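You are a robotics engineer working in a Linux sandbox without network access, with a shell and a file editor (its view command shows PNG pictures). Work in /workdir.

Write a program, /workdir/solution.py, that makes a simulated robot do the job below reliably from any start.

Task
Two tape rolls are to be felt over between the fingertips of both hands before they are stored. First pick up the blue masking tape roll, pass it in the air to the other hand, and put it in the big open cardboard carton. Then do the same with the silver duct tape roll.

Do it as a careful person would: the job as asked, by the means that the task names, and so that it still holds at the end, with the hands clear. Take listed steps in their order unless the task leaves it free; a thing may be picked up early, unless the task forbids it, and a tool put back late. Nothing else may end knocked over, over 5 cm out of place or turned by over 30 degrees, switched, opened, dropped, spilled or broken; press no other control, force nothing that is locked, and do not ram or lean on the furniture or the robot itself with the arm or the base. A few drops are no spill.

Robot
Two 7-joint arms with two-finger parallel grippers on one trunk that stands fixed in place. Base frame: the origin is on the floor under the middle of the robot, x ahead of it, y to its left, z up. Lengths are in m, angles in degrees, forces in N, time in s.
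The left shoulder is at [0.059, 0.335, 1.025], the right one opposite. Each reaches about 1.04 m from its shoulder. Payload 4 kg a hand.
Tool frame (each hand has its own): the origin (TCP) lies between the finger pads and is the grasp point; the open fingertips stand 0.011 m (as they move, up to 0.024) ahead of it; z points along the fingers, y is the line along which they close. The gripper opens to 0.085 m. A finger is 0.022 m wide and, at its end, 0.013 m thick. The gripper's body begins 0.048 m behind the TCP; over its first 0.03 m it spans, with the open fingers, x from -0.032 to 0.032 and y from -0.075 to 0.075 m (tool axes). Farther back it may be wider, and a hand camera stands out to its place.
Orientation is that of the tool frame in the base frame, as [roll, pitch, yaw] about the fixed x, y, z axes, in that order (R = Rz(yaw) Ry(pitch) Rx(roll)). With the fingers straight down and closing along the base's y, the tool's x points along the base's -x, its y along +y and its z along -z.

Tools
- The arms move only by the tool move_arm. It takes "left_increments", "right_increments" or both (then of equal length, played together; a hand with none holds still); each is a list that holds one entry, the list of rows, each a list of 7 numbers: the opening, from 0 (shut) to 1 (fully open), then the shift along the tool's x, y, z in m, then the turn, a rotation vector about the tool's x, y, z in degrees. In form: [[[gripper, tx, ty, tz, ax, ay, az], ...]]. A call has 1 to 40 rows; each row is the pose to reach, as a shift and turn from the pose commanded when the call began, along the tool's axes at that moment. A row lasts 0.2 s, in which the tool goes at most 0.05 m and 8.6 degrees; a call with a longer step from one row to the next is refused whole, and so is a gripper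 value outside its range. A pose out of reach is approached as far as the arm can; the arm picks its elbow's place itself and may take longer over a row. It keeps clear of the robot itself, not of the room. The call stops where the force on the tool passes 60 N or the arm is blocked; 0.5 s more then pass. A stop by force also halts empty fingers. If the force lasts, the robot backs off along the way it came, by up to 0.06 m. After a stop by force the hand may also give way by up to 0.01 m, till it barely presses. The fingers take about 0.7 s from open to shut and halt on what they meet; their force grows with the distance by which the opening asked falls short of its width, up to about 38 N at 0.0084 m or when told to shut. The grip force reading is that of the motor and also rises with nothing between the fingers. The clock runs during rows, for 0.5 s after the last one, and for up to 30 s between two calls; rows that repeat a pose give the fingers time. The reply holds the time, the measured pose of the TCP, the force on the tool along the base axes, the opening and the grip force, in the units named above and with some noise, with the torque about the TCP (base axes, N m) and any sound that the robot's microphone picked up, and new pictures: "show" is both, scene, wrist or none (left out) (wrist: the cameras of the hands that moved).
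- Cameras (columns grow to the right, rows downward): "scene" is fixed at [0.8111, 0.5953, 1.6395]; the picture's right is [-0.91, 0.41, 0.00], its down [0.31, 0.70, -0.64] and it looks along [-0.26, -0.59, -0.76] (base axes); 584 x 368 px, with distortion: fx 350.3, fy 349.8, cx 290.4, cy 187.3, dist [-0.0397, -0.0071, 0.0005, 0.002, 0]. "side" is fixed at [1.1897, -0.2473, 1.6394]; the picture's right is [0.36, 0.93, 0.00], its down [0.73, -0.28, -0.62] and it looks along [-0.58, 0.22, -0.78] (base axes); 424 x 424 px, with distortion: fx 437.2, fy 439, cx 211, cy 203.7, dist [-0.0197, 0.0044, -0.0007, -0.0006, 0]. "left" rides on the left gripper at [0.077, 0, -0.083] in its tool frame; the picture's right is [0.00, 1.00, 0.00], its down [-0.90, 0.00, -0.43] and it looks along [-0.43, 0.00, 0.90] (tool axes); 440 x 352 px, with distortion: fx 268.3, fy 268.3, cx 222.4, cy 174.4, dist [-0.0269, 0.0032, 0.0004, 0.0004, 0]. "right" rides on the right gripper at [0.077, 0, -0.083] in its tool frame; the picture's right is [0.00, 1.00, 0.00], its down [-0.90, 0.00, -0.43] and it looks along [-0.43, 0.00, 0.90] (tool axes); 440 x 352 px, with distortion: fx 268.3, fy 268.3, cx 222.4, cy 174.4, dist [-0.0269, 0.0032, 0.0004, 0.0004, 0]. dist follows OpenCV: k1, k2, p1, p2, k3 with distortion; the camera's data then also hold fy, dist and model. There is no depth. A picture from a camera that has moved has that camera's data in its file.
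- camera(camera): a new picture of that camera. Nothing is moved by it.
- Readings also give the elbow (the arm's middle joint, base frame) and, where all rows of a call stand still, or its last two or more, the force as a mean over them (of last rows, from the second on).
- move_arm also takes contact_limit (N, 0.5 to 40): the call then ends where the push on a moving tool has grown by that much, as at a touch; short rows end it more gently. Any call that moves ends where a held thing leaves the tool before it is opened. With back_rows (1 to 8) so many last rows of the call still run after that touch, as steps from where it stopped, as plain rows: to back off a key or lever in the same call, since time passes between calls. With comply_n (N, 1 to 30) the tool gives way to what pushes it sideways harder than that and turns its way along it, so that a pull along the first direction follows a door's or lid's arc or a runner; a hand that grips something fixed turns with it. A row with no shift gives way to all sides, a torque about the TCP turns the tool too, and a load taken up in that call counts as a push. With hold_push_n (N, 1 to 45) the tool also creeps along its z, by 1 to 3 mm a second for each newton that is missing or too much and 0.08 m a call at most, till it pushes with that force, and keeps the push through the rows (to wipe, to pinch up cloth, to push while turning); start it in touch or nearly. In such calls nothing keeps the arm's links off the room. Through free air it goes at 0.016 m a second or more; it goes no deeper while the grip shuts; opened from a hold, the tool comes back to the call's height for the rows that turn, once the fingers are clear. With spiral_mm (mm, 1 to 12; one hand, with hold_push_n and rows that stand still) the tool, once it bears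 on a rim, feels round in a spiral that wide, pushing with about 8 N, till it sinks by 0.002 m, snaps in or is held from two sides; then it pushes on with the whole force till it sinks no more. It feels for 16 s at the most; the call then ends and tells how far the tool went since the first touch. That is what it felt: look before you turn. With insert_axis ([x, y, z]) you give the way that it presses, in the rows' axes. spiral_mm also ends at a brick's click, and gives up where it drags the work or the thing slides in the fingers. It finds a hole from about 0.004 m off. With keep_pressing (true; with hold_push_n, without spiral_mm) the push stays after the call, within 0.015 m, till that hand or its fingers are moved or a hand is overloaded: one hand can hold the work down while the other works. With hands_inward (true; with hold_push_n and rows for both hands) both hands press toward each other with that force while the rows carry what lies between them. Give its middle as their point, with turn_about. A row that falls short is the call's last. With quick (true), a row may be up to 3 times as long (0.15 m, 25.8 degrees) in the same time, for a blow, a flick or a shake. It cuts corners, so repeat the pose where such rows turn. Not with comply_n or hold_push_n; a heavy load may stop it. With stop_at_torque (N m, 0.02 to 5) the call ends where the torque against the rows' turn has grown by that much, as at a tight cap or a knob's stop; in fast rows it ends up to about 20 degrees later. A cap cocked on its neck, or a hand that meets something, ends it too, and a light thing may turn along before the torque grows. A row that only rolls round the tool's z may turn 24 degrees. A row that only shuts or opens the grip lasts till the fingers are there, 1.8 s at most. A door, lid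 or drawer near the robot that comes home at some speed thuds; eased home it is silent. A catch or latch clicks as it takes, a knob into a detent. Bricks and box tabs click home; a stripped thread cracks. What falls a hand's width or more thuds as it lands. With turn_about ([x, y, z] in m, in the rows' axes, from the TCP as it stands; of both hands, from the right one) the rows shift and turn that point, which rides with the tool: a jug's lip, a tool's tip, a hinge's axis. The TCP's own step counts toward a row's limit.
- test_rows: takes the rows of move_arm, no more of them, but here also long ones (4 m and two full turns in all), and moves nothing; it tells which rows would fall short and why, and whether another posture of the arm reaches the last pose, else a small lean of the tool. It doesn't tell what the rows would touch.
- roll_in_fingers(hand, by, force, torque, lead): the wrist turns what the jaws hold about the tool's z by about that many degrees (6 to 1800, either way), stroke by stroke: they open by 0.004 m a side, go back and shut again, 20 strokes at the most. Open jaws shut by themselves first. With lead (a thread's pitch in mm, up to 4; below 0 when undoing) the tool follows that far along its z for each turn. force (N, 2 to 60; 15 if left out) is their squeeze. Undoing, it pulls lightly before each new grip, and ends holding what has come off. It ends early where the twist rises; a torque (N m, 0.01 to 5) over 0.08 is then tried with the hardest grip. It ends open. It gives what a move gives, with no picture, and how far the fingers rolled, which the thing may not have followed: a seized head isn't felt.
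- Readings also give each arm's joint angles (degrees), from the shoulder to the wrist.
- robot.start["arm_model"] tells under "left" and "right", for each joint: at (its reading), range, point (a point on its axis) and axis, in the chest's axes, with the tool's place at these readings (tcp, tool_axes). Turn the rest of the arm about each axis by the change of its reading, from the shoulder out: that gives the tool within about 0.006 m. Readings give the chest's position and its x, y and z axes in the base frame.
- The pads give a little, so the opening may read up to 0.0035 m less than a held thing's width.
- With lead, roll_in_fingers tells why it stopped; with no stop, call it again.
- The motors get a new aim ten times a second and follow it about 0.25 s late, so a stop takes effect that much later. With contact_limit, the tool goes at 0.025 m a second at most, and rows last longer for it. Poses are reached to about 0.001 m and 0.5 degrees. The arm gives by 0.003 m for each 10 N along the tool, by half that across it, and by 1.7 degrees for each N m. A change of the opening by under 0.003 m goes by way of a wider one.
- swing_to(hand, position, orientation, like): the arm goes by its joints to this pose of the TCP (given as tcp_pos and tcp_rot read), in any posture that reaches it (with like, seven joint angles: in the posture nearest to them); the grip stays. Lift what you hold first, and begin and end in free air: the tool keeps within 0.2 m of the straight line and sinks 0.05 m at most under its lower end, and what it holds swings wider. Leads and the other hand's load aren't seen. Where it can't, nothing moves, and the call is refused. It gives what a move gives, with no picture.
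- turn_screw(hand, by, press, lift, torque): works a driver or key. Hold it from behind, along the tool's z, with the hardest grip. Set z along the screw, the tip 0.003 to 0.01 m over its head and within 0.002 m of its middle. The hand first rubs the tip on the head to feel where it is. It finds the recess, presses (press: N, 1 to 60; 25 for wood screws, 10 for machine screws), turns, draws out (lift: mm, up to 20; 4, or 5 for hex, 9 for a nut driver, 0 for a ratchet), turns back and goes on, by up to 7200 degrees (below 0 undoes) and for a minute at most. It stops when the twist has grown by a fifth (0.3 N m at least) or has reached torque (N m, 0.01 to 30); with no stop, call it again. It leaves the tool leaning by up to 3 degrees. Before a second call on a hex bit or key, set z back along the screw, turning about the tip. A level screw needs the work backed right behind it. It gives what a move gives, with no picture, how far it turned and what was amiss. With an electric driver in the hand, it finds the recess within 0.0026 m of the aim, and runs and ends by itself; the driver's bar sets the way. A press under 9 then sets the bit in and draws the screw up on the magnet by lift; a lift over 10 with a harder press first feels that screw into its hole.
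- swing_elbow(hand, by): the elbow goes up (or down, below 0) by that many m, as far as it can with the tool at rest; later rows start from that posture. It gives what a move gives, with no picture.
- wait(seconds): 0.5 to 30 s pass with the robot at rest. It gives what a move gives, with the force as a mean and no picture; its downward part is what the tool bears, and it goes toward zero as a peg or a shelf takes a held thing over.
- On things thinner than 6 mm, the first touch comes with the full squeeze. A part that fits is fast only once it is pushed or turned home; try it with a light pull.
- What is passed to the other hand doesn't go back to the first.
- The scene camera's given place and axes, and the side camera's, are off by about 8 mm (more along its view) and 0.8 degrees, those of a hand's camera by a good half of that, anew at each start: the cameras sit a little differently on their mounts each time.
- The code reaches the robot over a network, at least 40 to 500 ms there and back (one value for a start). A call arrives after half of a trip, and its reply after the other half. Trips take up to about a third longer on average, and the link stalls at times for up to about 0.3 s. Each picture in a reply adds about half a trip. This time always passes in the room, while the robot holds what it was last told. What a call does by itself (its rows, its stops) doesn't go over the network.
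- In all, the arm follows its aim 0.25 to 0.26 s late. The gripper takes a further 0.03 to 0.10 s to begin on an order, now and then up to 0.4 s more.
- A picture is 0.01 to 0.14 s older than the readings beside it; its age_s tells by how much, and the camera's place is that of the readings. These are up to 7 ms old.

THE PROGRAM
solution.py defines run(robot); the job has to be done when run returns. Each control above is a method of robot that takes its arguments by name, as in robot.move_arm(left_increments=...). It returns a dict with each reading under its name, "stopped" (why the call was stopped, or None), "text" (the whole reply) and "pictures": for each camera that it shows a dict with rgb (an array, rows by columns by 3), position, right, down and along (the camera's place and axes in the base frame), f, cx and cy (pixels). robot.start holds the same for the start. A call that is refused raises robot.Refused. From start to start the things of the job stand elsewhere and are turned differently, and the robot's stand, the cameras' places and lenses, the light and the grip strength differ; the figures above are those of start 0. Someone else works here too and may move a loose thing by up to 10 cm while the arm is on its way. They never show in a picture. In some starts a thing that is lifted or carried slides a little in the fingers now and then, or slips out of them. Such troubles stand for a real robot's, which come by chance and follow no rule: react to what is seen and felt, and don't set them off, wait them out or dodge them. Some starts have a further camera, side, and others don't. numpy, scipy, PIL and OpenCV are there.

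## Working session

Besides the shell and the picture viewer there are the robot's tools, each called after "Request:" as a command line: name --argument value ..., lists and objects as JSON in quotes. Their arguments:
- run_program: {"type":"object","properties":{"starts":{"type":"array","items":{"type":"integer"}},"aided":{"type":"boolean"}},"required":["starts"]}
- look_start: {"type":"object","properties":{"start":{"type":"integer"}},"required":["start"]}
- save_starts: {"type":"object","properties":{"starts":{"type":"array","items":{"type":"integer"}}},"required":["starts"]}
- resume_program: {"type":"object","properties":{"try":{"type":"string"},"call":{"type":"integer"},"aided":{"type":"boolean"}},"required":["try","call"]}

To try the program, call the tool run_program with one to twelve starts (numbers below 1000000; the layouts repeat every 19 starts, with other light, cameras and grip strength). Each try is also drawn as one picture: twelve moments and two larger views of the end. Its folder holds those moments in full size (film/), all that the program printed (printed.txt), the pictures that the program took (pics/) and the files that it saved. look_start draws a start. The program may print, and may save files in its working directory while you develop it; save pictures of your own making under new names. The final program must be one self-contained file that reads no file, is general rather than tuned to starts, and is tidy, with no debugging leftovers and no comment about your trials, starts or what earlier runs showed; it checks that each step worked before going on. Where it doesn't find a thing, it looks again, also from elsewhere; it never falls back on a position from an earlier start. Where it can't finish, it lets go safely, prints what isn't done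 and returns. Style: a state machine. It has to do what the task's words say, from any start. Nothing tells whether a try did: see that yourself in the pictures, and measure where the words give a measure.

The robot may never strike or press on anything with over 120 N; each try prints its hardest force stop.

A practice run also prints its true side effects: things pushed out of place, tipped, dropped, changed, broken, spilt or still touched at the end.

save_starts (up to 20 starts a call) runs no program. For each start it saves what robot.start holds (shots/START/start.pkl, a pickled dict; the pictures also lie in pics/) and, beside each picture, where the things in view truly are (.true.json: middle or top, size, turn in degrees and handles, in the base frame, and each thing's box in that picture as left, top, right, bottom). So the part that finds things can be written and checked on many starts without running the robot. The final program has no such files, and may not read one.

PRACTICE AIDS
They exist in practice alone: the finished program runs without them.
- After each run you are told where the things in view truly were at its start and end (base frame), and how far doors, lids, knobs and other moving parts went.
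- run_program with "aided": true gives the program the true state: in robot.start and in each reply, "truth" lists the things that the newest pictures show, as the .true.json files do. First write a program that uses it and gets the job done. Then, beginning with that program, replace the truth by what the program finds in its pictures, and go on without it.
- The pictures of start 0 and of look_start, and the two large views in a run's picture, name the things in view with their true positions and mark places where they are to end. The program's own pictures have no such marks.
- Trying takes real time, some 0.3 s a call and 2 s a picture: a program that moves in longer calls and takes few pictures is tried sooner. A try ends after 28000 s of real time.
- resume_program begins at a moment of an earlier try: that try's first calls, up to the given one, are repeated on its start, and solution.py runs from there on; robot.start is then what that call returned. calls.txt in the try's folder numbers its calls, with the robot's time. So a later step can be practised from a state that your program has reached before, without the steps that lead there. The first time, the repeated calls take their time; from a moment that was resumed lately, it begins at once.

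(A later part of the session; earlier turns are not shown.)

Request:
run_program --starts '[322,400,401,402,403,404,405,406,407,408,409,410]'

```text
start 322: the program ran to its end; ended at 252 s after 114 calls; force stops 0; side effects: none; picture: runs/020_start322/film.png
truly, at the start (base frame, m): masking tape middle [0.714, 0.081, 0.722], turned -62.0 degrees; duct tape middle [0.777, 0.322, 0.734], turned 67.0 degrees
truly, at the end (base frame, m): masking tape middle [0.697, -0.207, 0.728], turned -106.0 degrees; carton top [0.737, -0.263, 0.716], turned -76.0 degrees; duct tape middle [0.775, -0.31, 0.74], turned -80.0 degrees
truly, parts that move: left front corner flap tab turns from 0 (shut) to 60 (open) degrees: -0 at the start, -0 to -0 on the way, -0 at the end; left front corner flap turns from 0 (shut) to 90 (open) degrees: 3.6 at the start, 3.6 to 3.6 on the way, 3.6 at the end; left front corner flap turns from 0 (shut) to 90 (open) degrees: 1.1 at the start, 1.1 to 1.1 on the way, 1.1 at the end; left side wall front tab turns from 0 (shut) to 60 (open) degrees: -0 at the start, -0 to -0 on the way, -0 at the end; left side wall rear tab turns from 0 (shut) to 60 (open) degrees: -0 at the start, -0 to -0 on the way, -0 at the end; left side wall turns from 0 (shut) to 90 (open) degrees: 2.2 at the start, 2.2 to 2.5 on the way, 2.2 at the end; left front corner flap tab turns from 0 (shut) to 60 (open) degrees: -0 at the start, -0 to -0 on the way, -0 at the end; left side wall front tab turns from 0 (shut) to 60 (open) degrees: -0 at the start, -0 to -0 on the way, -0 at the end
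PICK: the blue masking tape roll isn't seen where it was
The blue masking tape roll was passed and is in the carton.
The silver duct tape roll was passed and is in the carton.
Done: both rolls were passed from hand to hand and are in the carton.

start 400: the program ran to its end; ended at 296 s after 150 calls; force stops 0; side effects: none; picture: runs/020_start400/film.png
truly, at the start (base frame, m): masking tape middle [0.748, 0.119, 0.722], turned -30.0 degrees; carton top [0.675, -0.49, 0.716], turned 91.0 degrees; duct tape middle [0.763, 0.349, 0.734], turned -81.0 degrees
truly, at the end (base frame, m): masking tape middle [0.665, -0.426, 0.728], turned -101.0 degrees; carton top [0.675, -0.49, 0.716], turned 91.0 degrees; duct tape middle [0.702, -0.55, 0.74], turned 122.0 degrees; open cardboard box middle [0.678, -0.488, 0.785], turned 91.0 degrees
truly, parts that move: left side wall front tab turns from 0 (shut) to 60 (open) degrees: -0 at the start, -0 to -0 on the way, -0 at the end; left side wall turns from 0 (shut) to 90 (open) degrees: 2.2 at the start, 2.2 to 2.2 on the way, 2.2 at the end; left front corner flap tab turns from 0 (shut) to 60 (open) degrees: -0 at the start, -0 to -0 on the way, -0 at the end; left front corner flap turns from 0 (shut) to 90 (open) degrees: 1.1 at the start, 1.1 to 1.1 on the way, 1.1 at the end; left front corner flap turns from 0 (shut) to 90 (open) degrees: 3.6 at the start, 3.6 to 3.6 on the way, 3.6 at the end; left back corner flap turns from 0 (shut) to 90 (open) degrees: 0.1 at the start, 0.1 to 0.1 on the way, 0.1 at the end; left front corner flap tab turns from 0 (shut) to 60 (open) degrees: 0 at the start, 0 to 0 on the way, 0 at the end; left side wall front tab turns from 0 (shut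) to 60 (open) degrees: -0 at the start, -0 to -0 on the way, -0 at the end
LOWER: the roll has shifted in the fingers
The blue masking tape roll was passed and is in the carton.
PRESENT: the roll slipped out of the left hand
PICK: the roll slipped out of the left hand
The silver duct tape roll was passed and is in the carton.
Done: both rolls were passed from hand to hand and are in the carton.

start 401: the program ran to its end; ended at 271 s after 112 calls; force stops 0; side effects: none; picture: runs/020_start401/film.png
truly, at the start (base frame, m): masking tape middle [0.741, -0.053, 0.722], turned 82.0 degrees; carton top [0.674, -0.302, 0.716], turned 85.0 degrees; duct tape middle [0.794, 0.24, 0.734], turned 173.0 degrees; open cardboard box middle [0.677, -0.3, 0.785], turned 85.0 degrees
truly, at the end (base frame, m): masking tape middle [0.702, -0.239, 0.728], turned 62.0 degrees; carton top [0.674, -0.302, 0.716], turned 85.0 degrees; duct tape middle [0.659, -0.362, 0.74], turned -18.0 degrees
truly, parts that move: left front corner flap tab turns from 0 (shut) to 60 (open) degrees: -0 at the start, -0 to -0 on the way, -0 at the end; left front corner flap turns from 0 (shut) to 90 (open) degrees: 3.6 at the start, 3.6 to 3.6 on the way, 3.6 at the end; left front corner flap turns from 0 (shut) to 90 (open) degrees: 1.1 at the start, 1.1 to 1.1 on the way, 1.1 at the end; left front corner flap tab turns from 0 (shut) to 60 (open) degrees: -0 at the start, -0 to -0 on the way, -0 at the end; left side wall front tab turns from 0 (shut) to 60 (open) degrees: -0 at the start, -0 to -0 on the way, -0 at the end; left side wall front tab turns from 0 (shut) to 60 (open) degrees: -0 at the start, -0 to -0 on the way, -0 at the end; front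 wall turns from 0 (shut) to 90 (open) degrees: 0 at the start, 0 to 0 on the way, 0 at the end; left side wall turns from 0 (shut) to 90 (open) degrees: 2.2 at the start, 2.2 to 2.2 on the way, 2.2 at the end
PICK: the blue masking tape roll isn't seen where it was
The blue masking tape roll was passed and is in the carton.
The silver duct tape roll was passed and is in the carton.
Done: both rolls were passed from hand to hand and are in the carton.

start 402: the program ran to its end; ended at 244 s after 119 calls; force stops 0; side effects: none; picture: runs/020_start402/film.png
truly, at the start (base frame, m): masking tape middle [0.664, 0.061, 0.722], turned -141.0 degrees; carton top [0.743, -0.238, 0.716], turned 92.0 degrees; duct tape middle [0.702, 0.306, 0.734], turned -35.0 degrees
truly, at the end (base frame, m): masking tape middle [0.735, -0.175, 0.728], turned 146.0 degrees; carton top [0.743, -0.238, 0.716], turned 92.0 degrees; duct tape middle [0.77, -0.297, 0.74], turned 165.0 degrees
truly, parts that move: left front corner flap tab turns from 0 (shut) to 60 (open) degrees: -0 at the start, -0 to -0 on the way, -0 at the end; left front corner flap turns from 0 (shut) to 90 (open) degrees: 3.6 at the start, 3.6 to 3.6 on the way, 3.6 at the end; left front corner flap turns from 0 (shut) to 90 (open) degrees: 1.1 at the start, 1.1 to 1.1 on the way, 1.1 at the end; front wall turns from 0 (shut) to 90 (open) degrees: 0 at the start, 0 to 0 on the way, 0 at the end; front wall turns from 0 (shut) to 90 (open) degrees: 0 at the start, 0 to 0 on the way, 0 at the end; left side wall front tab turns from 0 (shut) to 60 (open) degrees: -0 at the start, -0 to -0 on the way, -0 at the end; left front corner flap tab turns from 0 (shut) to 60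 (open) degrees: -0 at the start, -0 to -0 on the way, -0 at the end; right front corner flap tab turns from 0 (shut) to 60 (open) degrees: 0.1 at the start, 0.1 to 0.1 on the way, 0.1 at the end
The blue masking tape roll was passed and is in the carton.
PICK: the silver duct tape roll isn't seen where it was
LOWER: the roll has shifted in the fingers
The silver duct tape roll was passed and is in the carton.
Done: both rolls were passed from hand to hand and are in the carton.

start 403: the program ran to its end; ended at 211 s after 104 calls; force stops 0; side effects: none; picture: runs/020_start403/film.png
truly, at the start (base frame, m): masking tape middle [0.679, -0.008, 0.722], turned -154.0 degrees; carton top [0.67, -0.28, 0.716], turned -90.0 degrees; duct tape middle [0.71, 0.292, 0.734], turned -106.0 degrees
truly, at the end (base frame, m): masking tape middle [0.665, -0.217, 0.728], turned 127.0 degrees; carton top [0.67, -0.28, 0.716], turned -90.0 degrees; duct tape middle [0.696, -0.339, 0.74], turned 91.0 degrees
truly, parts that move: left front corner flap tab turns from 0 (shut) to 60 (open) degrees: -0 at the start, -0 to -0 on the way, -0 at the end; left front corner flap turns from 0 (shut) to 90 (open) degrees: 3.6 at the start, 1.1 to 178.2 on the way, 3.6 at the end; left front corner flap turns from 0 (shut) to 90 (open) degrees: 3.6 at the start, 3.6 to 3.6 on the way, 3.6 at the end; left front corner flap turns from 0 (shut) to 90 (open) degrees: 1.1 at the start, 1.1 to 1.1 on the way, 1.1 at the end; front wall turns from 0 (shut) to 90 (open) degrees: 0 at the start, 0 to 0 on the way, 0 at the end; left side wall front tab turns from 0 (shut) to 60 (open) degrees: -0 at the start, -0 to -0 on the way, -0 at the end; right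 front corner flap tab turns from 0 (shut) to 60 (open) degrees: 0.1 at the start, 0.1 to 0.1 on the way, 0.1 at the end; left side wall front tab turns from 0 (shut) to 60 (open) degrees: -0 at the start, -0 to -0 on the way, -0 at the end
The blue masking tape roll was passed and is in the carton.
The silver duct tape roll was passed and is in the carton.
Done: both rolls were passed from hand to hand and are in the carton.

start 404: the program ran to its end; ended at 323 s after 155 calls; force stops 0; side effects: none; picture: runs/020_start404/film.png
truly, at the start (base frame, m): masking tape middle [0.618, 0.064, 0.722], turned 144.0 degrees; carton top [0.598, -0.182, 0.716], turned -172.0 degrees; duct tape middle [0.686, 0.366, 0.734], turned -68.0 degrees
truly, at the end (base frame, m): masking tape middle [0.666, -0.198, 0.728], turned 61.0 degrees; carton top [0.598, -0.182, 0.716], turned -172.0 degrees; duct tape middle [0.538, -0.206, 0.74], turned 128.0 degrees
truly, parts that move: left front corner flap tab turns from 0 (shut) to 60 (open) degrees: -0 at the start, -0 to -0 on the way, -0 at the end; left front corner flap turns from 0 (shut) to 90 (open) degrees: 3.6 at the start, 3.6 to 3.6 on the way, 3.6 at the end; left front corner flap turns from 0 (shut) to 90 (open) degrees: 1.1 at the start, 1.1 to 1.1 on the way, 1.1 at the end; left side wall front tab turns from 0 (shut) to 60 (open) degrees: -0 at the start, -0 to -0 on the way, -0 at the end; left side wall front tab turns from 0 (shut) to 60 (open) degrees: -0 at the start, -0 to -0 on the way, -0 at the end; left side wall turns from 0 (shut) to 90 (open) degrees: 2.2 at the start, 2.2 to 2.2 on the way, 2.2 at the end; front wall turns from 0 (shut) to 90 (open)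 degrees: 0 at the start, 0 to 0 on the way, 0 at the end; left front corner flap turns from 0 (shut) to 90 (open) degrees: 178.2 at the start, 178.2 to 178.2 on the way, 178.2 at the end
The blue masking tape roll was passed and is in the carton.
CARRY: the roll slipped out of the right hand
PICK: the roll slipped out of the right hand
LOWER: the roll has shifted in the fingers
The silver duct tape roll was passed and is in the carton.
Done: both rolls were passed from hand to hand and are in the carton.

start 405: the program ran to its end; ended at 239 s after 114 calls; force stops 0; side effects: none; picture: runs/020_start405/film.png
truly, at the start (base frame, m): masking tape middle [0.684, -0.032, 0.722], turned 101.0 degrees; carton top [0.642, -0.35, 0.716], turned -175.0 degrees; duct tape middle [0.741, 0.255, 0.734], turned 128.0 degrees; open cardboard box middle [0.64, -0.348, 0.785], turned -175.0 degrees
truly, at the end (base frame, m): masking tape middle [0.707, -0.34, 0.728], turned -70.0 degrees; carton top [0.642, -0.35, 0.716], turned -175.0 degrees; duct tape middle [0.579, -0.328, 0.74], turned 122.0 degrees; open cardboard box middle [0.64, -0.348, 0.785], turned -175.0 degrees
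truly, parts that move: left front corner flap tab turns from 0 (shut) to 60 (open) degrees: -0 at the start, -0 to -0 on the way, -0 at the end; left front corner flap turns from 0 (shut) to 90 (open) degrees: 3.6 at the start, 3.6 to 3.6 on the way, 3.6 at the end; left front corner flap turns from 0 (shut) to 90 (open) degrees: 1.1 at the start, 1.1 to 1.1 on the way, 1.1 at the end; left front corner flap turns from 0 (shut) to 90 (open) degrees: 3.6 at the start, 3.6 to 3.6 on the way, 3.6 at the end; left front corner flap tab turns from 0 (shut) to 60 (open) degrees: -0 at the start, -0 to -0 on the way, -0 at the end; left side wall front tab turns from 0 (shut) to 60 (open) degrees: -0 at the start, -0 to -0 on the way, -0 at the end; left side wall front tab turns from 0 (shut) to 60 (open) degrees: -0 at the start, -0 to -0 on the way, -0 at the end; left side wall turns from 0 (shut) to 90 (open) degrees: 2.2 at the start, 2.2 to 2.2 on the way, 2.2 at the end
PICK: the blue masking tape roll isn't seen where it was
The blue masking tape roll was passed and is in the carton.
The silver duct tape roll was passed and is in the carton.
Done: both rolls were passed from hand to hand and are in the carton.

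start 406: the program ran to its end; ended at 304 s after 130 calls; force stops 0; side effects: none; picture: runs/020_start406/film.png
truly, at the start (base frame, m): masking tape middle [0.716, -0.004, 0.722], turned -42.0 degrees; carton top [0.668, -0.398, 0.716], turned 95.0 degrees; duct tape middle [0.786, 0.283, 0.734], turned 35.0 degrees
truly, at the end (base frame, m): masking tape middle [0.665, -0.464, 0.728], turned 141.0 degrees; carton top [0.668, -0.398, 0.716], turned 95.0 degrees; duct tape middle [0.691, -0.333, 0.74], turned 69.0 degrees; open cardboard box middle [0.671, -0.396, 0.785], turned 95.0 degrees
truly, parts that move: left front corner flap tab turns from 0 (shut) to 60 (open) degrees: -0 at the start, -0 to -0 on the way, -0 at the end; left front corner flap turns from 0 (shut) to 90 (open) degrees: 3.6 at the start, 3.6 to 3.6 on the way, 3.6 at the end; left front corner flap turns from 0 (shut) to 90 (open) degrees: 1.1 at the start, 1.1 to 1.1 on the way, 1.1 at the end; front wall turns from 0 (shut) to 90 (open) degrees: 0 at the start, 0 to 0 on the way, 0 at the end; left side wall front tab turns from 0 (shut) to 60 (open) degrees: -0 at the start, -0 to -0 on the way, -0 at the end; right front corner flap tab turns from 0 (shut) to 60 (open) degrees: 0.1 at the start, 0.1 to 0.1 on the way, 0.1 at the end; left side wall front tab turns from 0 (shut) to 60 (open) degrees: -0 at the start, -0 to -0 on the way, -0 at the end; right front corner flap turns from 0 (shut) to 90 (open) degrees: 0 at the start, 0 to 0 on the way, 0 at the end
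PICK: the blue masking tape roll isn't seen where it was
The blue masking tape roll was passed and is in the carton.
PICK: the roll slipped out of the left hand
The silver duct tape roll was passed and is in the carton.
Done: both rolls were passed from hand to hand and are in the carton.

start 407: the program ran to its end; ended at 258 s after 114 calls; force stops 0; side effects: none; picture: runs/020_start407/film.png
truly, at the start (base frame, m): masking tape middle [0.694, 0.085, 0.722], turned 99.0 degrees; carton top [0.67, -0.293, 0.716], turned -164.0 degrees; duct tape middle [0.72, 0.3, 0.734], turned -90.0 degrees
truly, at the end (base frame, m): masking tape middle [0.727, -0.251, 0.728], turned -36.0 degrees; carton top [0.67, -0.293, 0.716], turned -164.0 degrees; duct tape middle [0.625, -0.328, 0.74], turned 59.0 degrees
truly, parts that move: left front corner flap tab turns from 0 (shut) to 60 (open) degrees: -0 at the start, -0 to -0 on the way, -0 at the end; left front corner flap turns from 0 (shut) to 90 (open) degrees: 3.6 at the start, 3.6 to 3.6 on the way, 3.6 at the end; left front corner flap turns from 0 (shut) to 90 (open) degrees: 1.1 at the start, 1.1 to 1.1 on the way, 1.1 at the end; left side wall rear tab turns from 0 (shut) to 60 (open) degrees: -0 at the start, -0 to -0 on the way, -0 at the end; left side wall turns from 0 (shut) to 90 (open) degrees: 2.2 at the start, 2.2 to 2.2 on the way, 2.2 at the end; left side wall front tab turns from 0 (shut) to 60 (open) degrees: -0 at the start, -0 to -0 on the way, -0 at the end; front wall turns from 0 (shut) to 90 (open) degrees: 0 at the start, 0 to 0 on the way, 0 at the end; left front corner flap tab turns from 0 (shut) to 60 (open) degrees: 0 at the start, 0 to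 0 on the way, 0 at the end
The blue masking tape roll was passed and is in the carton.
LOWER: the roll has shifted in the fingers
The silver duct tape roll was passed and is in the carton.
Done: both rolls were passed from hand to hand and are in the carton.

start 408: the program ran to its end; ended at 228 s after 113 calls; force stops 0; side effects: none; picture: runs/020_start408/film.png
truly, at the start (base frame, m): masking tape middle [0.713, 0.175, 0.722], turned -3.0 degrees; carton top [0.72, -0.23, 0.716], turned -90.0 degrees; duct tape middle [0.762, 0.368, 0.734], turned 20.0 degrees
truly, at the end (base frame, m): masking tape middle [0.696, -0.166, 0.728], turned -68.0 degrees; carton top [0.72, -0.23, 0.716], turned -90.0 degrees; duct tape middle [0.741, -0.289, 0.74], turned -144.0 degrees
truly, parts that move: left side wall turns from 0 (shut) to 90 (open) degrees: 2.2 at the start, 2.2 to 2.2 on the way, 2.2 at the end; left back corner flap turns from 0 (shut) to 90 (open) degrees: 0.1 at the start, 0.1 to 0.1 on the way, 0.1 at the end; left front corner flap tab turns from 0 (shut) to 60 (open) degrees: -0 at the start, -0 to -0 on the way, -0 at the end; left front corner flap turns from 0 (shut) to 90 (open) degrees: 1.1 at the start, 1.1 to 1.1 on the way, 1.1 at the end; left front corner flap turns from 0 (shut) to 90 (open) degrees: 3.6 at the start, 3.6 to 3.6 on the way, 3.6 at the end; left lid side flap turns from 0 (shut) to 90 (open) degrees: -0 at the start, -0 to -0 on the way, -0 at the end; left front corner flap turns from 0 (shut) to 90 (open) degrees: 178.2 at the start, 178.2 to 178.2 on the way, 178.2 at the end; left side wall front tab turns from 0 (shut) to 60 (open) degrees: -0 at the start, -0 to -0 on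 the way, -0 at the end
PICK: the blue masking tape roll isn't seen where it was
The blue masking tape roll was passed and is in the carton.
The silver duct tape roll was passed and is in the carton.
Done: both rolls were passed from hand to hand and are in the carton.

start 409: the program ran to its end; ended at 273 s after 110 calls; force stops 0; side effects: none; picture: runs/020_start409/film.png
truly, at the start (base frame, m): masking tape middle [0.669, 0.023, 0.722], turned -31.0 degrees; carton top [0.67, -0.33, 0.716], turned -90.0 degrees; duct tape middle [0.735, 0.231, 0.734], turned 65.0 degrees
truly, at the end (base frame, m): masking tape middle [0.656, -0.395, 0.728], turned 138.0 degrees; carton top [0.67, -0.33, 0.716], turned -90.0 degrees; duct tape middle [0.695, -0.267, 0.74], turned -32.0 degrees
truly, parts that move: left side wall front tab turns from 0 (shut) to 60 (open) degrees: -0 at the start, -0 to -0 on the way, -0 at the end; left side wall rear tab turns from 0 (shut) to 60 (open) degrees: -0 at the start, -0 to -0 on the way, -0 at the end; left front corner flap tab turns from 0 (shut) to 60 (open) degrees: -0 at the start, -0 to -0 on the way, -0 at the end; left side wall turns from 0 (shut) to 90 (open) degrees: 2.2 at the start, 2.2 to 2.2 on the way, 2.2 at the end; left front corner flap turns from 0 (shut) to 90 (open) degrees: 1.1 at the start, 1.1 to 1.1 on the way, 1.1 at the end; left front corner flap turns from 0 (shut) to 90 (open) degrees: 3.6 at the start, 3.6 to 3.6 on the way, 3.6 at the end; left side wall front tab turns from 0 (shut) to 60 (open) degrees: -0 at the start, -0 to -0 on the way, -0 at the end; left front corner flap tab turns from 0 (shut) to 60 (open) degrees: 0 at the start, 0 to 0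 on the way, 0 at the end
LOWER: the roll has shifted in the fingers
The blue masking tape roll was passed and is in the carton.
The silver duct tape roll was passed and is in the carton.
Done: both rolls were passed from hand to hand and are in the carton.

start 410: the program ran to its end; ended at 305 s after 138 calls; force stops 0; side effects: none; picture: runs/020_start410/film.png
truly, at the start (base frame, m): masking tape middle [0.63, 0.011, 0.722], turned 92.0 degrees; carton top [0.595, -0.209, 0.716], turned -5.0 degrees; duct tape middle [0.689, 0.286, 0.734], turned -37.0 degrees; open cardboard box middle [0.597, -0.212, 0.785], turned -5.0 degrees
truly, at the end (base frame, m): masking tape middle [0.529, -0.223, 0.728], turned 117.0 degrees; duct tape middle [0.66, -0.194, 0.74], turned -114.0 degrees
truly, parts that move: left front corner flap tab turns from 0 (shut) to 60 (open) degrees: -0 at the start, -0 to -0 on the way, -0 at the end; left front corner flap turns from 0 (shut) to 90 (open) degrees: 3.6 at the start, 1.1 to 178.2 on the way, 1.1 at the end; left front corner flap tab turns from 0 (shut) to 60 (open) degrees: -0 at the start, -0 to -0 on the way, -0 at the end; left front corner flap turns from 0 (shut) to 90 (open) degrees: 1.1 at the start, 1.1 to 1.1 on the way, 1.1 at the end; left front corner flap turns from 0 (shut) to 90 (open) degrees: 3.6 at the start, 3.6 to 3.6 on the way, 3.6 at the end; left side wall front tab turns from 0 (shut) to 60 (open) degrees: -0 at the start, -0 to -0 on the way, -0 at the end; left side wall front tab turns from 0 (shut) to 60 (open) degrees: -0 at the start, -0 to -0 on the way, -0 at the end; left side wall turns from 0 (shut) to 90 (open) degrees: 2.2 at the start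, 2.2 to 2.2 on the way, 2.2 at the end
PICK: the blue masking tape roll isn't seen where it was
The blue masking tape roll was passed and is in the carton.
PICK: the roll slipped out of the left hand
LOWER: the roll has shifted in the fingers
The silver duct tape roll was passed and is in the carton.
Done: both rolls were passed from hand to hand and are in the carton.
```

View /workdir/runs/020_start404/film.png

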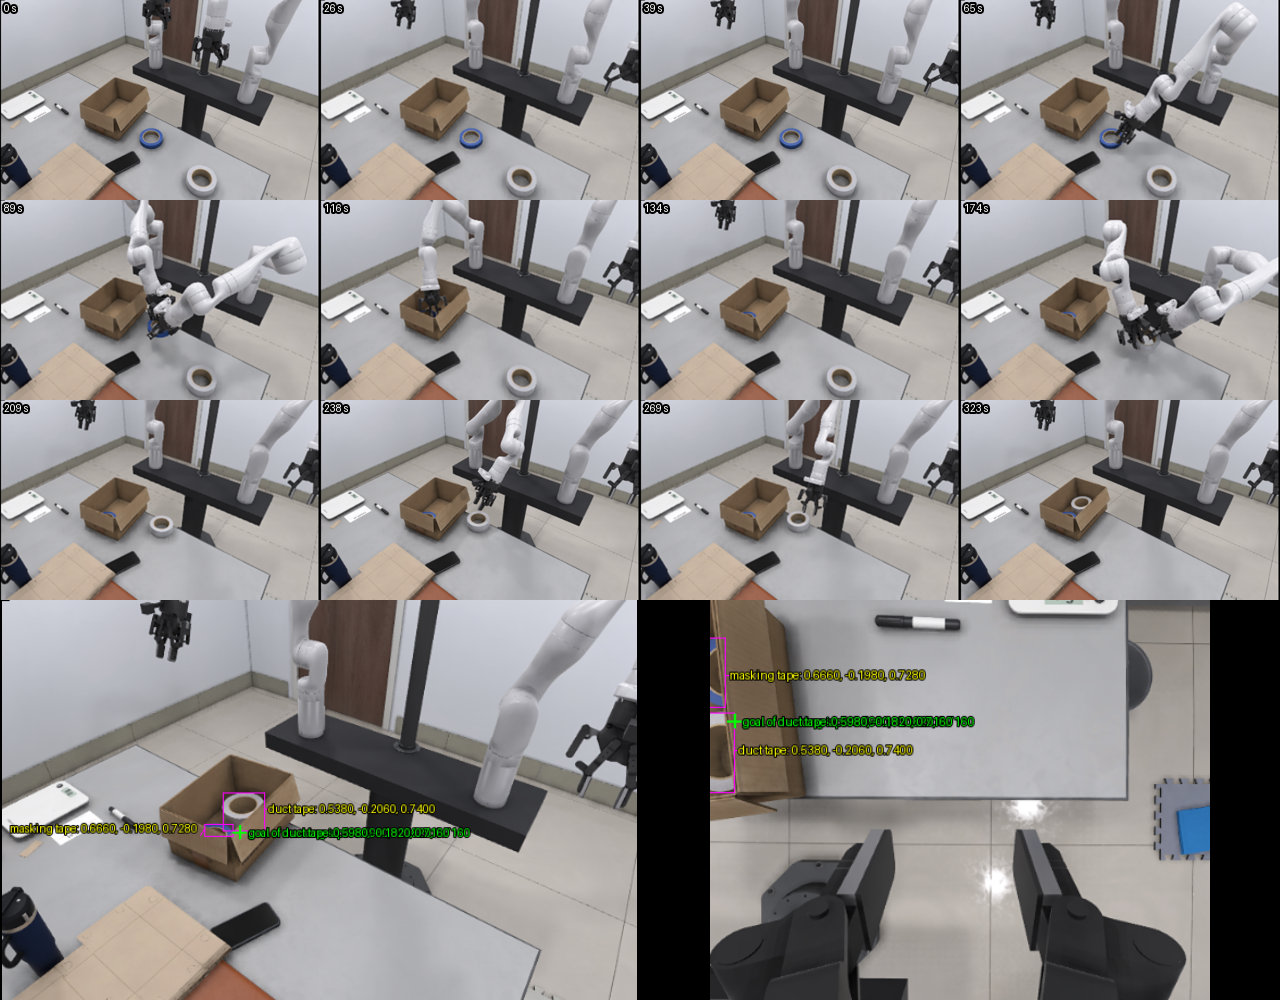

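Request:
run_program --starts '[411,412,413,414,415,416,417,418,419,420,421,422]'

```text
start 411: the program ran to its end; ended at 340 s after 140 calls; force stops 0; side effects: none; picture: runs/021_start411/film.png
truly, at the start (base frame, m): masking tape middle [0.692, 0.2, 0.722], turned 105.0 degrees; carton top [0.67, -0.23, 0.716], turned -90.0 degrees; duct tape middle [0.719, 0.428, 0.734], turned 77.0 degrees; open cardboard box middle [0.667, -0.232, 0.785], turned -90.0 degrees
truly, at the end (base frame, m): masking tape middle [0.667, -0.296, 0.728], turned -103.0 degrees; carton top [0.67, -0.23, 0.716], turned -90.0 degrees; duct tape middle [0.696, -0.169, 0.74], turned -28.0 degrees
truly, parts that move: left side wall front tab turns from 0 (shut) to 60 (open) degrees: -0 at the start, -0 to -0 on the way, -0 at the end; left side wall rear tab turns from 0 (shut) to 60 (open) degrees: -0 at the start, -0 to -0 on the way, -0 at the end; left side wall turns from 0 (shut) to 90 (open) degrees: 2.2 at the start, 2.2 to 2.2 on the way, 2.2 at the end; left back corner flap turns from 0 (shut) to 90 (open) degrees: 0.1 at the start, 0.1 to 0.1 on the way, 0.1 at the end; left front corner flap tab turns from 0 (shut) to 60 (open) degrees: -0 at the start, -0 to -0 on the way, -0 at the end; left front corner flap turns from 0 (shut) to 90 (open) degrees: 1.1 at the start, 1.1 to 1.1 on the way, 1.1 at the end; left front corner flap turns from 0 (shut) to 90 (open) degrees: 3.6 at the start, 3.6 to 3.6 on the way, 3.6 at the end; left lid side flap turns from 0 (shut) to 90 (open) degrees: -0 at the start, -0 to -0 on the way, -0 at the end
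The blue masking tape roll was passed and is in the carton.
PRESENT: the roll slipped out of the left hand
PICK: the roll slipped out of the left hand
The silver duct tape roll was passed and is in the carton.
Done: both rolls were passed from hand to hand and are in the carton.

start 412: the program ran to its end; ended at 259 s after 110 calls; force stops 0; side effects: none; picture: runs/021_start412/film.png
truly, at the start (base frame, m): masking tape middle [0.715, 0.038, 0.722], turned 137.0 degrees; carton top [0.699, -0.228, 0.716], turned -5.0 degrees; duct tape middle [0.776, 0.319, 0.734], turned -161.0 degrees; open cardboard box middle [0.701, -0.231, 0.785], turned -5.0 degrees
truly, at the end (base frame, m): masking tape middle [0.763, -0.253, 0.728], turned 23.0 degrees; carton top [0.699, -0.228, 0.716], turned -5.0 degrees; duct tape middle [0.645, -0.198, 0.74], turned 101.0 degrees
truly, parts that move: left front corner flap tab turns from 0 (shut) to 60 (open) degrees: -0 at the start, -0 to -0 on the way, -0 at the end; left side wall front tab turns from 0 (shut) to 60 (open) degrees: -0 at the start, -0 to -0 on the way, -0 at the end; left front corner flap turns from 0 (shut) to 90 (open) degrees: 1.1 at the start, 1.1 to 1.1 on the way, 1.1 at the end; left front corner flap turns from 0 (shut) to 90 (open) degrees: 3.6 at the start, 3.6 to 3.6 on the way, 3.6 at the end; left side wall turns from 0 (shut) to 90 (open) degrees: 2.2 at the start, 2.2 to 2.5 on the way, 2.5 at the end; left side wall rear tab turns from 0 (shut) to 60 (open) degrees: -0 at the start, -0 to -0 on the way, -0 at the end; left side wall front tab turns from 0 (shut) to 60 (open) degrees: -0 at the start, -0 to -0 on the way, -0 at the end; left front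 corner flap tab turns from 0 (shut) to 60 (open) degrees: 0 at the start, 0 to 0 on the way, 0 at the end
PICK: the blue masking tape roll isn't seen where it was
The blue masking tape roll was passed and is in the carton.
The silver duct tape roll was passed and is in the carton.
Done: both rolls were passed from hand to hand and are in the carton.

start 413: the program ran to its end; ended at 248 s after 112 calls; force stops 0; side effects: none; picture: runs/021_start413/film.png
truly, at the start (base frame, m): masking tape middle [0.731, 0.05, 0.722], turned -67.0 degrees; carton top [0.738, -0.239, 0.716], turned 177.0 degrees; duct tape middle [0.774, 0.28, 0.734], turned 173.0 degrees; open cardboard box middle [0.736, -0.236, 0.785], turned 177.0 degrees
truly, at the end (base frame, m): masking tape middle [0.805, -0.223, 0.728], turned 117.0 degrees; carton top [0.738, -0.239, 0.716], turned 176.0 degrees; duct tape middle [0.683, -0.211, 0.74], turned 126.0 degrees
truly, parts that move: left front corner flap tab turns from 0 (shut) to 60 (open) degrees: -0 at the start, -0 to -0 on the way, -0 at the end; left front corner flap turns from 0 (shut) to 90 (open) degrees: 1.1 at the start, 1.1 to 1.1 on the way, 1.1 at the end; left front corner flap turns from 0 (shut) to 90 (open) degrees: 3.6 at the start, 3.6 to 3.6 on the way, 3.6 at the end; left side wall rear tab turns from 0 (shut) to 60 (open) degrees: -0 at the start, -0 to -0 on the way, -0 at the end; left side wall turns from 0 (shut) to 90 (open) degrees: 2.2 at the start, 2.2 to 2.5 on the way, 2.5 at the end; left side wall front tab turns from 0 (shut) to 60 (open) degrees: -0 at the start, -0 to -0 on the way, -0 at the end; left front corner flap tab turns from 0 (shut) to 60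 (open) degrees: 0 at the start, 0 to 0 on the way, 0 at the end; front wall turns from 0 (shut) to 90 (open) degrees: 0 at the start, 0 to 0 on the way, 0 at the end
PICK: the blue masking tape roll isn't seen where it was
The blue masking tape roll was passed and is in the carton.
The silver duct tape roll was passed and is in the carton.
Done: both rolls were passed from hand to hand and are in the carton.

start 414: the program ran to its end; ended at 249 s after 111 calls; force stops 0; side effects: none; picture: runs/021_start414/film.png
truly, at the start (base frame, m): masking tape middle [0.619, 0.14, 0.722], turned -14.0 degrees; carton top [0.647, -0.243, 0.716], turned -5.0 degrees; duct tape middle [0.663, 0.38, 0.734], turned 25.0 degrees; open cardboard box middle [0.649, -0.246, 0.785], turned -5.0 degrees
truly, at the end (base frame, m): masking tape middle [0.714, -0.249, 0.728], turned -95.0 degrees; carton top [0.647, -0.243, 0.716], turned -5.0 degrees; duct tape middle [0.589, -0.212, 0.74], turned 10.0 degrees
truly, parts that move: left side wall front tab turns from 0 (shut) to 60 (open) degrees: -0 at the start, -0 to -0 on the way, -0 at the end; left side wall rear tab turns from 0 (shut) to 60 (open) degrees: -0 at the start, -0 to -0 on the way, -0 at the end; left side wall turns from 0 (shut) to 90 (open) degrees: 2.2 at the start, 2.2 to 2.2 on the way, 2.2 at the end; left back corner flap turns from 0 (shut) to 90 (open) degrees: 0.1 at the start, 0.1 to 0.1 on the way, 0.1 at the end; left back corner flap tab turns from 0 (shut) to 60 (open) degrees: -0 at the start, -0 to -0 on the way, -0 at the end; left front corner flap turns from 0 (shut) to 90 (open) degrees: 1.1 at the start, 1.1 to 1.1 on the way, 1.1 at the end;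 left front corner flap tab turns from 0 (shut) to 60 (open) degrees: -0 at the start, -0 to -0 on the way, -0 at the end; left front corner flap turns from 0 (shut) to 90 (open) degrees: 3.6 at the start, 3.6 to 3.6 on the way, 3.6 at the end
The blue masking tape roll was passed and is in the carton.
PICK: the silver duct tape roll isn't seen where it was
The silver duct tape roll was passed and is in the carton.
Done: both rolls were passed from hand to hand and are in the carton.

start 415: the program ran to its end; ended at 234 s after 104 calls; force stops 0; side effects: none; picture: runs/021_start415/film.png
truly, at the start (base frame, m): masking tape middle [0.678, 0.234, 0.722], turned -48.0 degrees; carton top [0.615, -0.239, 0.716], turned -91.0 degrees; duct tape middle [0.701, 0.418, 0.734], turned -111.0 degrees; open cardboard box middle [0.612, -0.241, 0.785], turned -91.0 degrees
truly, at the end (base frame, m): masking tape middle [0.632, -0.174, 0.728], turned -23.0 degrees; carton top [0.615, -0.239, 0.716], turned -91.0 degrees; duct tape middle [0.59, -0.298, 0.74], turned 51.0 degrees
truly, parts that move: left side wall rear tab turns from 0 (shut) to 60 (open) degrees: -0 at the start, -0 to -0 on the way, -0 at the end; left side wall front tab turns from 0 (shut) to 60 (open) degrees: -0 at the start, -0 to -0 on the way, -0 at the end; left side wall turns from 0 (shut) to 90 (open) degrees: 2.2 at the start, 2.2 to 2.2 on the way, 2.2 at the end; left back corner flap turns from 0 (shut) to 90 (open) degrees: 0.1 at the start, 0.1 to 0.1 on the way, 0.1 at the end; left back corner flap tab turns from 0 (shut) to 60 (open) degrees: -0 at the start, -0 to -0 on the way, -0 at the end; left lid side flap turns from 0 (shut) to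 90 (open) degrees: -0 at the start, -0 to -0 on the way, -0 at the end; left lid side flap tab turns from 0 (shut) to 60 (open) degrees: 5 at the start, 5 to 5 on the way, 5 at the end; left lid corner flap tab turns from 0 (shut) to 60 (open) degrees: 0 at the start, 0 to 0 on the way, 0 at the end
The blue masking tape roll was passed and is in the carton.
The silver duct tape roll was passed and is in the carton.
Done: both rolls were passed from hand to hand and are in the carton.

start 416: the program ran to its end; ended at 239 s after 104 calls; force stops 0; side effects: none; picture: runs/021_start416/film.png
truly, at the start (base frame, m): masking tape middle [0.677, 0.157, 0.722], turned -98.0 degrees; carton top [0.696, -0.253, 0.716], turned 85.0 degrees; duct tape middle [0.712, 0.347, 0.734], turned 4.0 degrees
truly, at the end (base frame, m): masking tape middle [0.691, -0.188, 0.728], turned -179.0 degrees; carton top [0.696, -0.253, 0.716], turned 85.0 degrees; duct tape middle [0.717, -0.316, 0.74], turned -162.0 degrees
truly, parts that move: left side wall front tab turns from 0 (shut) to 60 (open) degrees: -0 at the start, -0 to -0 on the way, -0 at the end; left side wall turns from 0 (shut) to 90 (open) degrees: 2.2 at the start, 2.2 to 2.2 on the way, 2.2 at the end; left front corner flap tab turns from 0 (shut) to 60 (open) degrees: -0 at the start, -0 to -0 on the way, -0 at the end; left front corner flap turns from 0 (shut) to 90 (open) degrees: 1.1 at the start, 1.1 to 1.1 on the way, 1.1 at the end; left front corner flap turns from 0 (shut) to 90 (open) degrees: 3.6 at the start, 3.6 to 3.6 on the way, 3.6 at the end; left back corner flap turns from 0 (shut) to 90 (open) degrees: 0.1 at the start, 0.1 to 0.1 on the way, 0.1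 at the end; left side wall front tab turns from 0 (shut) to 60 (open) degrees: -0 at the start, -0 to -0 on the way, -0 at the end; left front corner flap tab turns from 0 (shut) to 60 (open) degrees: -0 at the start, -0 to -0 on the way, -0 at the end
The blue masking tape roll was passed and is in the carton.
The silver duct tape roll was passed and is in the carton.
Done: both rolls were passed from hand to hand and are in the carton.

start 417: the program ran to its end; ended at 223 s after 102 calls; force stops 0; side effects: none; picture: runs/021_start417/film.png
truly, at the start (base frame, m): masking tape middle [0.714, 0.081, 0.722], turned -62.0 degrees; carton top [0.737, -0.263, 0.716], turned -76.0 degrees; duct tape middle [0.777, 0.322, 0.734], turned 68.0 degrees
truly, at the end (base frame, m): masking tape middle [0.717, -0.202, 0.728], turned -122.0 degrees; carton top [0.737, -0.263, 0.716], turned -76.0 degrees; duct tape middle [0.776, -0.316, 0.74], turned -78.0 degrees
truly, parts that move: left front corner flap tab turns from 0 (shut) to 60 (open) degrees: -0 at the start, -0 to -0 on the way, -0 at the end; left front corner flap turns from 0 (shut) to 90 (open) degrees: 3.6 at the start, 3.6 to 3.6 on the way, 3.6 at the end; left front corner flap turns from 0 (shut) to 90 (open) degrees: 1.1 at the start, 1.1 to 1.1 on the way, 1.1 at the end; left side wall turns from 0 (shut) to 90 (open) degrees: 2.2 at the start, 2.2 to 2.2 on the way, 2.2 at the end; left front corner flap tab turns from 0 (shut) to 60 (open) degrees: -0 at the start, -0 to -0 on the way, -0 at the end; front wall turns from 0 (shut) to 90 (open) degrees: 0 at the start, 0 to 0 on the way, 0 at the end; left side wall front tab turns from 0 (shut) to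 60 (open) degrees: -0 at the start, -0 to -0 on the way, -0 at the end; left side wall turns from 0 (shut) to 90 (open) degrees: 2.2 at the start, 2.2 to 2.2 on the way, 2.2 at the end
The blue masking tape roll was passed and is in the carton.
The silver duct tape roll was passed and is in the carton.
Done: both rolls were passed from hand to hand and are in the carton.

start 418: the program ran to its end; ended at 292 s after 113 calls; force stops 0; side effects: none; picture: runs/021_start418/film.png
truly, at the start (base frame, m): masking tape middle [0.627, 0.144, 0.722], turned 86.0 degrees; carton top [0.664, -0.269, 0.716], turned 83.0 degrees; duct tape middle [0.673, 0.316, 0.734], turned 76.0 degrees; open cardboard box middle [0.667, -0.267, 0.785], turned 83.0 degrees
truly, at the end (base frame, m): masking tape middle [0.632, -0.331, 0.728], turned -103.0 degrees; carton top [0.664, -0.269, 0.716], turned 83.0 degrees; duct tape middle [0.691, -0.211, 0.74], turned 58.0 degrees
truly, parts that move: left side wall front tab turns from 0 (shut) to 60 (open) degrees: -0 at the start, -0 to -0 on the way, -0 at the end; left side wall turns from 0 (shut) to 90 (open) degrees: 2.2 at the start, 2.2 to 2.2 on the way, 2.2 at the end; left front corner flap tab turns from 0 (shut) to 60 (open) degrees: -0 at the start, -0 to -0 on the way, -0 at the end; left front corner flap turns from 0 (shut) to 90 (open) degrees: 1.1 at the start, 1.1 to 1.1 on the way, 1.1 at the end; left front corner flap turns from 0 (shut) to 90 (open) degrees: 3.6 at the start, 3.6 to 3.6 on the way, 3.6 at the end; left side wall front tab turns from 0 (shut) to 60 (open) degrees: -0 at the start, -0 to -0 on the way, -0 at the end; left front corner flap tab turns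 from 0 (shut) to 60 (open) degrees: -0 at the start, -0 to -0 on the way, -0 at the end; left side wall front tab turns from 0 (shut) to 60 (open) degrees: -0 at the start, -0 to -0 on the way, -0 at the end
PICK: the blue masking tape roll isn't seen where it was
The blue masking tape roll was passed and is in the carton.
The silver duct tape roll was passed and is in the carton.
Done: both rolls were passed from hand to hand and are in the carton.

start 419: the program ran to its end; ended at 220 s after 105 calls; force stops 0; side effects: none; picture: runs/021_start419/film.png
truly, at the start (base frame, m): masking tape middle [0.748, 0.119, 0.722], turned -30.0 degrees; carton top [0.675, -0.49, 0.716], turned 91.0 degrees; duct tape middle [0.763, 0.349, 0.734], turned -81.0 degrees
truly, at the end (base frame, m): masking tape middle [0.667, -0.556, 0.728], turned 158.0 degrees; carton top [0.675, -0.49, 0.716], turned 91.0 degrees; duct tape middle [0.701, -0.429, 0.74], turned -179.0 degrees; open cardboard box middle [0.678, -0.488, 0.785], turned 91.0 degrees
truly, parts that move: left side wall front tab turns from 0 (shut) to 60 (open) degrees: -0 at the start, -0 to -0 on the way, -0 at the end; left side wall turns from 0 (shut) to 90 (open) degrees: 2.2 at the start, 2.2 to 2.2 on the way, 2.2 at the end; left back corner flap turns from 0 (shut) to 90 (open) degrees: 0.1 at the start, 0.1 to 0.1 on the way, 0.1 at the end; left back corner flap tab turns from 0 (shut) to 60 (open) degrees: -0 at the start, -0 to -0 on the way, -0 at the end; left lid side flap turns from 0 (shut) to 90 (open) degrees: -0 at the start, -0 to -0 on the way, -0 at the end; left front corner flap tab turns from 0 (shut) to 60 (open) degrees: 0 at the start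, 0 to 0 on the way, -0 at the end; left lid corner flap tab turns from 0 (shut) to 60 (open) degrees: 0 at the start, 0 to 0 on the way, 0 at the end; left lid corner flap turns from 0 (shut) to 90 (open) degrees: -0 at the start, -0 to -0 on the way, -0 at the end
The blue masking tape roll was passed and is in the carton.
The silver duct tape roll was passed and is in the carton.
Done: both rolls were passed from hand to hand and are in the carton.

start 420: the program ran to its end; ended at 257 s after 118 calls; force stops 0; side effects: none; picture: runs/021_start420/film.png
truly, at the start (base frame, m): masking tape middle [0.741, -0.053, 0.722], turned 82.0 degrees; carton top [0.674, -0.302, 0.716], turned 85.0 degrees; duct tape middle [0.794, 0.24, 0.734], turned 173.0 degrees
truly, at the end (base frame, m): masking tape middle [0.675, -0.236, 0.728], turned 18.0 degrees; carton top [0.674, -0.302, 0.716], turned 85.0 degrees; duct tape middle [0.694, -0.364, 0.74], turned -114.0 degrees
truly, parts that move: left front corner flap tab turns from 0 (shut) to 60 (open) degrees: -0 at the start, -0 to -0 on the way, -0 at the end; left front corner flap turns from 0 (shut) to 90 (open) degrees: 3.6 at the start, 3.6 to 3.6 on the way, 3.6 at the end; left front corner flap turns from 0 (shut) to 90 (open) degrees: 1.1 at the start, 1.1 to 1.1 on the way, 1.1 at the end; left front corner flap tab turns from 0 (shut) to 60 (open) degrees: -0 at the start, -0 to -0 on the way, -0 at the end; front wall turns from 0 (shut) to 90 (open) degrees: 0 at the start, 0 to 0 on the way, 0 at the end; left side wall front tab turns from 0 (shut) to 60 (open) degrees: -0 at the start, -0 to -0 on the way, -0 at the end; left side wall front tab turns from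 0 (shut) to 60 (open) degrees: -0 at the start, -0 to -0 on the way, -0 at the end; right front corner flap tab turns from 0 (shut) to 60 (open) degrees: 0.1 at the start, 0.1 to 0.1 on the way, 0.1 at the end
The blue masking tape roll was passed and is in the carton.
PICK: the silver duct tape roll isn't seen where it was
The silver duct tape roll was passed and is in the carton.
Done: both rolls were passed from hand to hand and are in the carton.

start 421: the program ran to its end; ended at 234 s after 102 calls; force stops 0; side effects: none; picture: runs/021_start421/film.png
truly, at the start (base frame, m): masking tape middle [0.664, 0.061, 0.722], turned -141.0 degrees; carton top [0.743, -0.238, 0.716], turned 92.0 degrees; duct tape middle [0.702, 0.306, 0.734], turned -35.0 degrees
truly, at the end (base frame, m): masking tape middle [0.732, -0.173, 0.728], turned 145.0 degrees; carton top [0.743, -0.238, 0.716], turned 92.0 degrees; duct tape middle [0.77, -0.297, 0.74], turned 163.0 degrees
truly, parts that move: left front corner flap tab turns from 0 (shut) to 60 (open) degrees: -0 at the start, -0 to -0 on the way, -0 at the end; left front corner flap turns from 0 (shut) to 90 (open) degrees: 3.6 at the start, 3.6 to 3.6 on the way, 3.6 at the end; left front corner flap turns from 0 (shut) to 90 (open) degrees: 1.1 at the start, 1.1 to 1.1 on the way, 1.1 at the end; left side wall front tab turns from 0 (shut) to 60 (open) degrees: -0 at the start, -0 to -0 on the way, -0 at the end; front wall turns from 0 (shut) to 90 (open) degrees: 0 at the start, 0 to 0 on the way, 0 at the end; front wall turns from 0 (shut) to 90 (open) degrees: 0 at the start, 0 to 0 on the way, 0 at the end; left side wall front tab turns from 0 (shut) to 60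 (open) degrees: -0 at the start, -0 to -0 on the way, -0 at the end; left side wall turns from 0 (shut) to 90 (open) degrees: 2.2 at the start, 2.2 to 2.5 on the way, 2.2 at the end
The blue masking tape roll was passed and is in the carton.
The silver duct tape roll was passed and is in the carton.
Done: both rolls were passed from hand to hand and are in the carton.

start 422: the program ran to its end; ended at 233 s after 111 calls; force stops 0; side effects: none; picture: runs/021_start422/film.png
truly, at the start (base frame, m): masking tape middle [0.679, -0.008, 0.722], turned -154.0 degrees; carton top [0.67, -0.28, 0.716], turned -90.0 degrees; duct tape middle [0.71, 0.292, 0.734], turned -106.0 degrees; open cardboard box middle [0.667, -0.282, 0.785], turned -90.0 degrees
truly, at the end (base frame, m): masking tape middle [0.661, -0.346, 0.728], turned 49.0 degrees; carton top [0.67, -0.28, 0.716], turned -90.0 degrees; duct tape middle [0.694, -0.22, 0.74], turned 137.0 degrees
truly, parts that move: left front corner flap tab turns from 0 (shut) to 60 (open) degrees: -0 at the start, -0 to -0 on the way, -0 at the end; left front corner flap turns from 0 (shut) to 90 (open) degrees: 3.6 at the start, 3.6 to 3.6 on the way, 3.6 at the end; left front corner flap turns from 0 (shut) to 90 (open) degrees: 3.6 at the start, 3.6 to 3.6 on the way, 3.6 at the end; left front corner flap turns from 0 (shut) to 90 (open) degrees: 1.1 at the start, 1.1 to 1.1 on the way, 1.1 at the end; front wall turns from 0 (shut) to 90 (open) degrees: 0 at the start, 0 to 0 on the way, 0 at the end; left side wall front tab turns from 0 (shut) to 60 (open) degrees: -0 at the start, -0 to -0 on the way, -0 at the end; right front corner flap tab turns from 0 (shut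) to 60 (open) degrees: 0.1 at the start, 0.1 to 0.1 on the way, 0.1 at the end; left side wall front tab turns from 0 (shut) to 60 (open) degrees: -0 at the start, -0 to -0 on the way, -0 at the end
PICK: the blue masking tape roll isn't seen where it was
The blue masking tape roll was passed and is in the carton.
The silver duct tape roll was passed and is in the carton.
Done: both rolls were passed from hand to hand and are in the carton.
```

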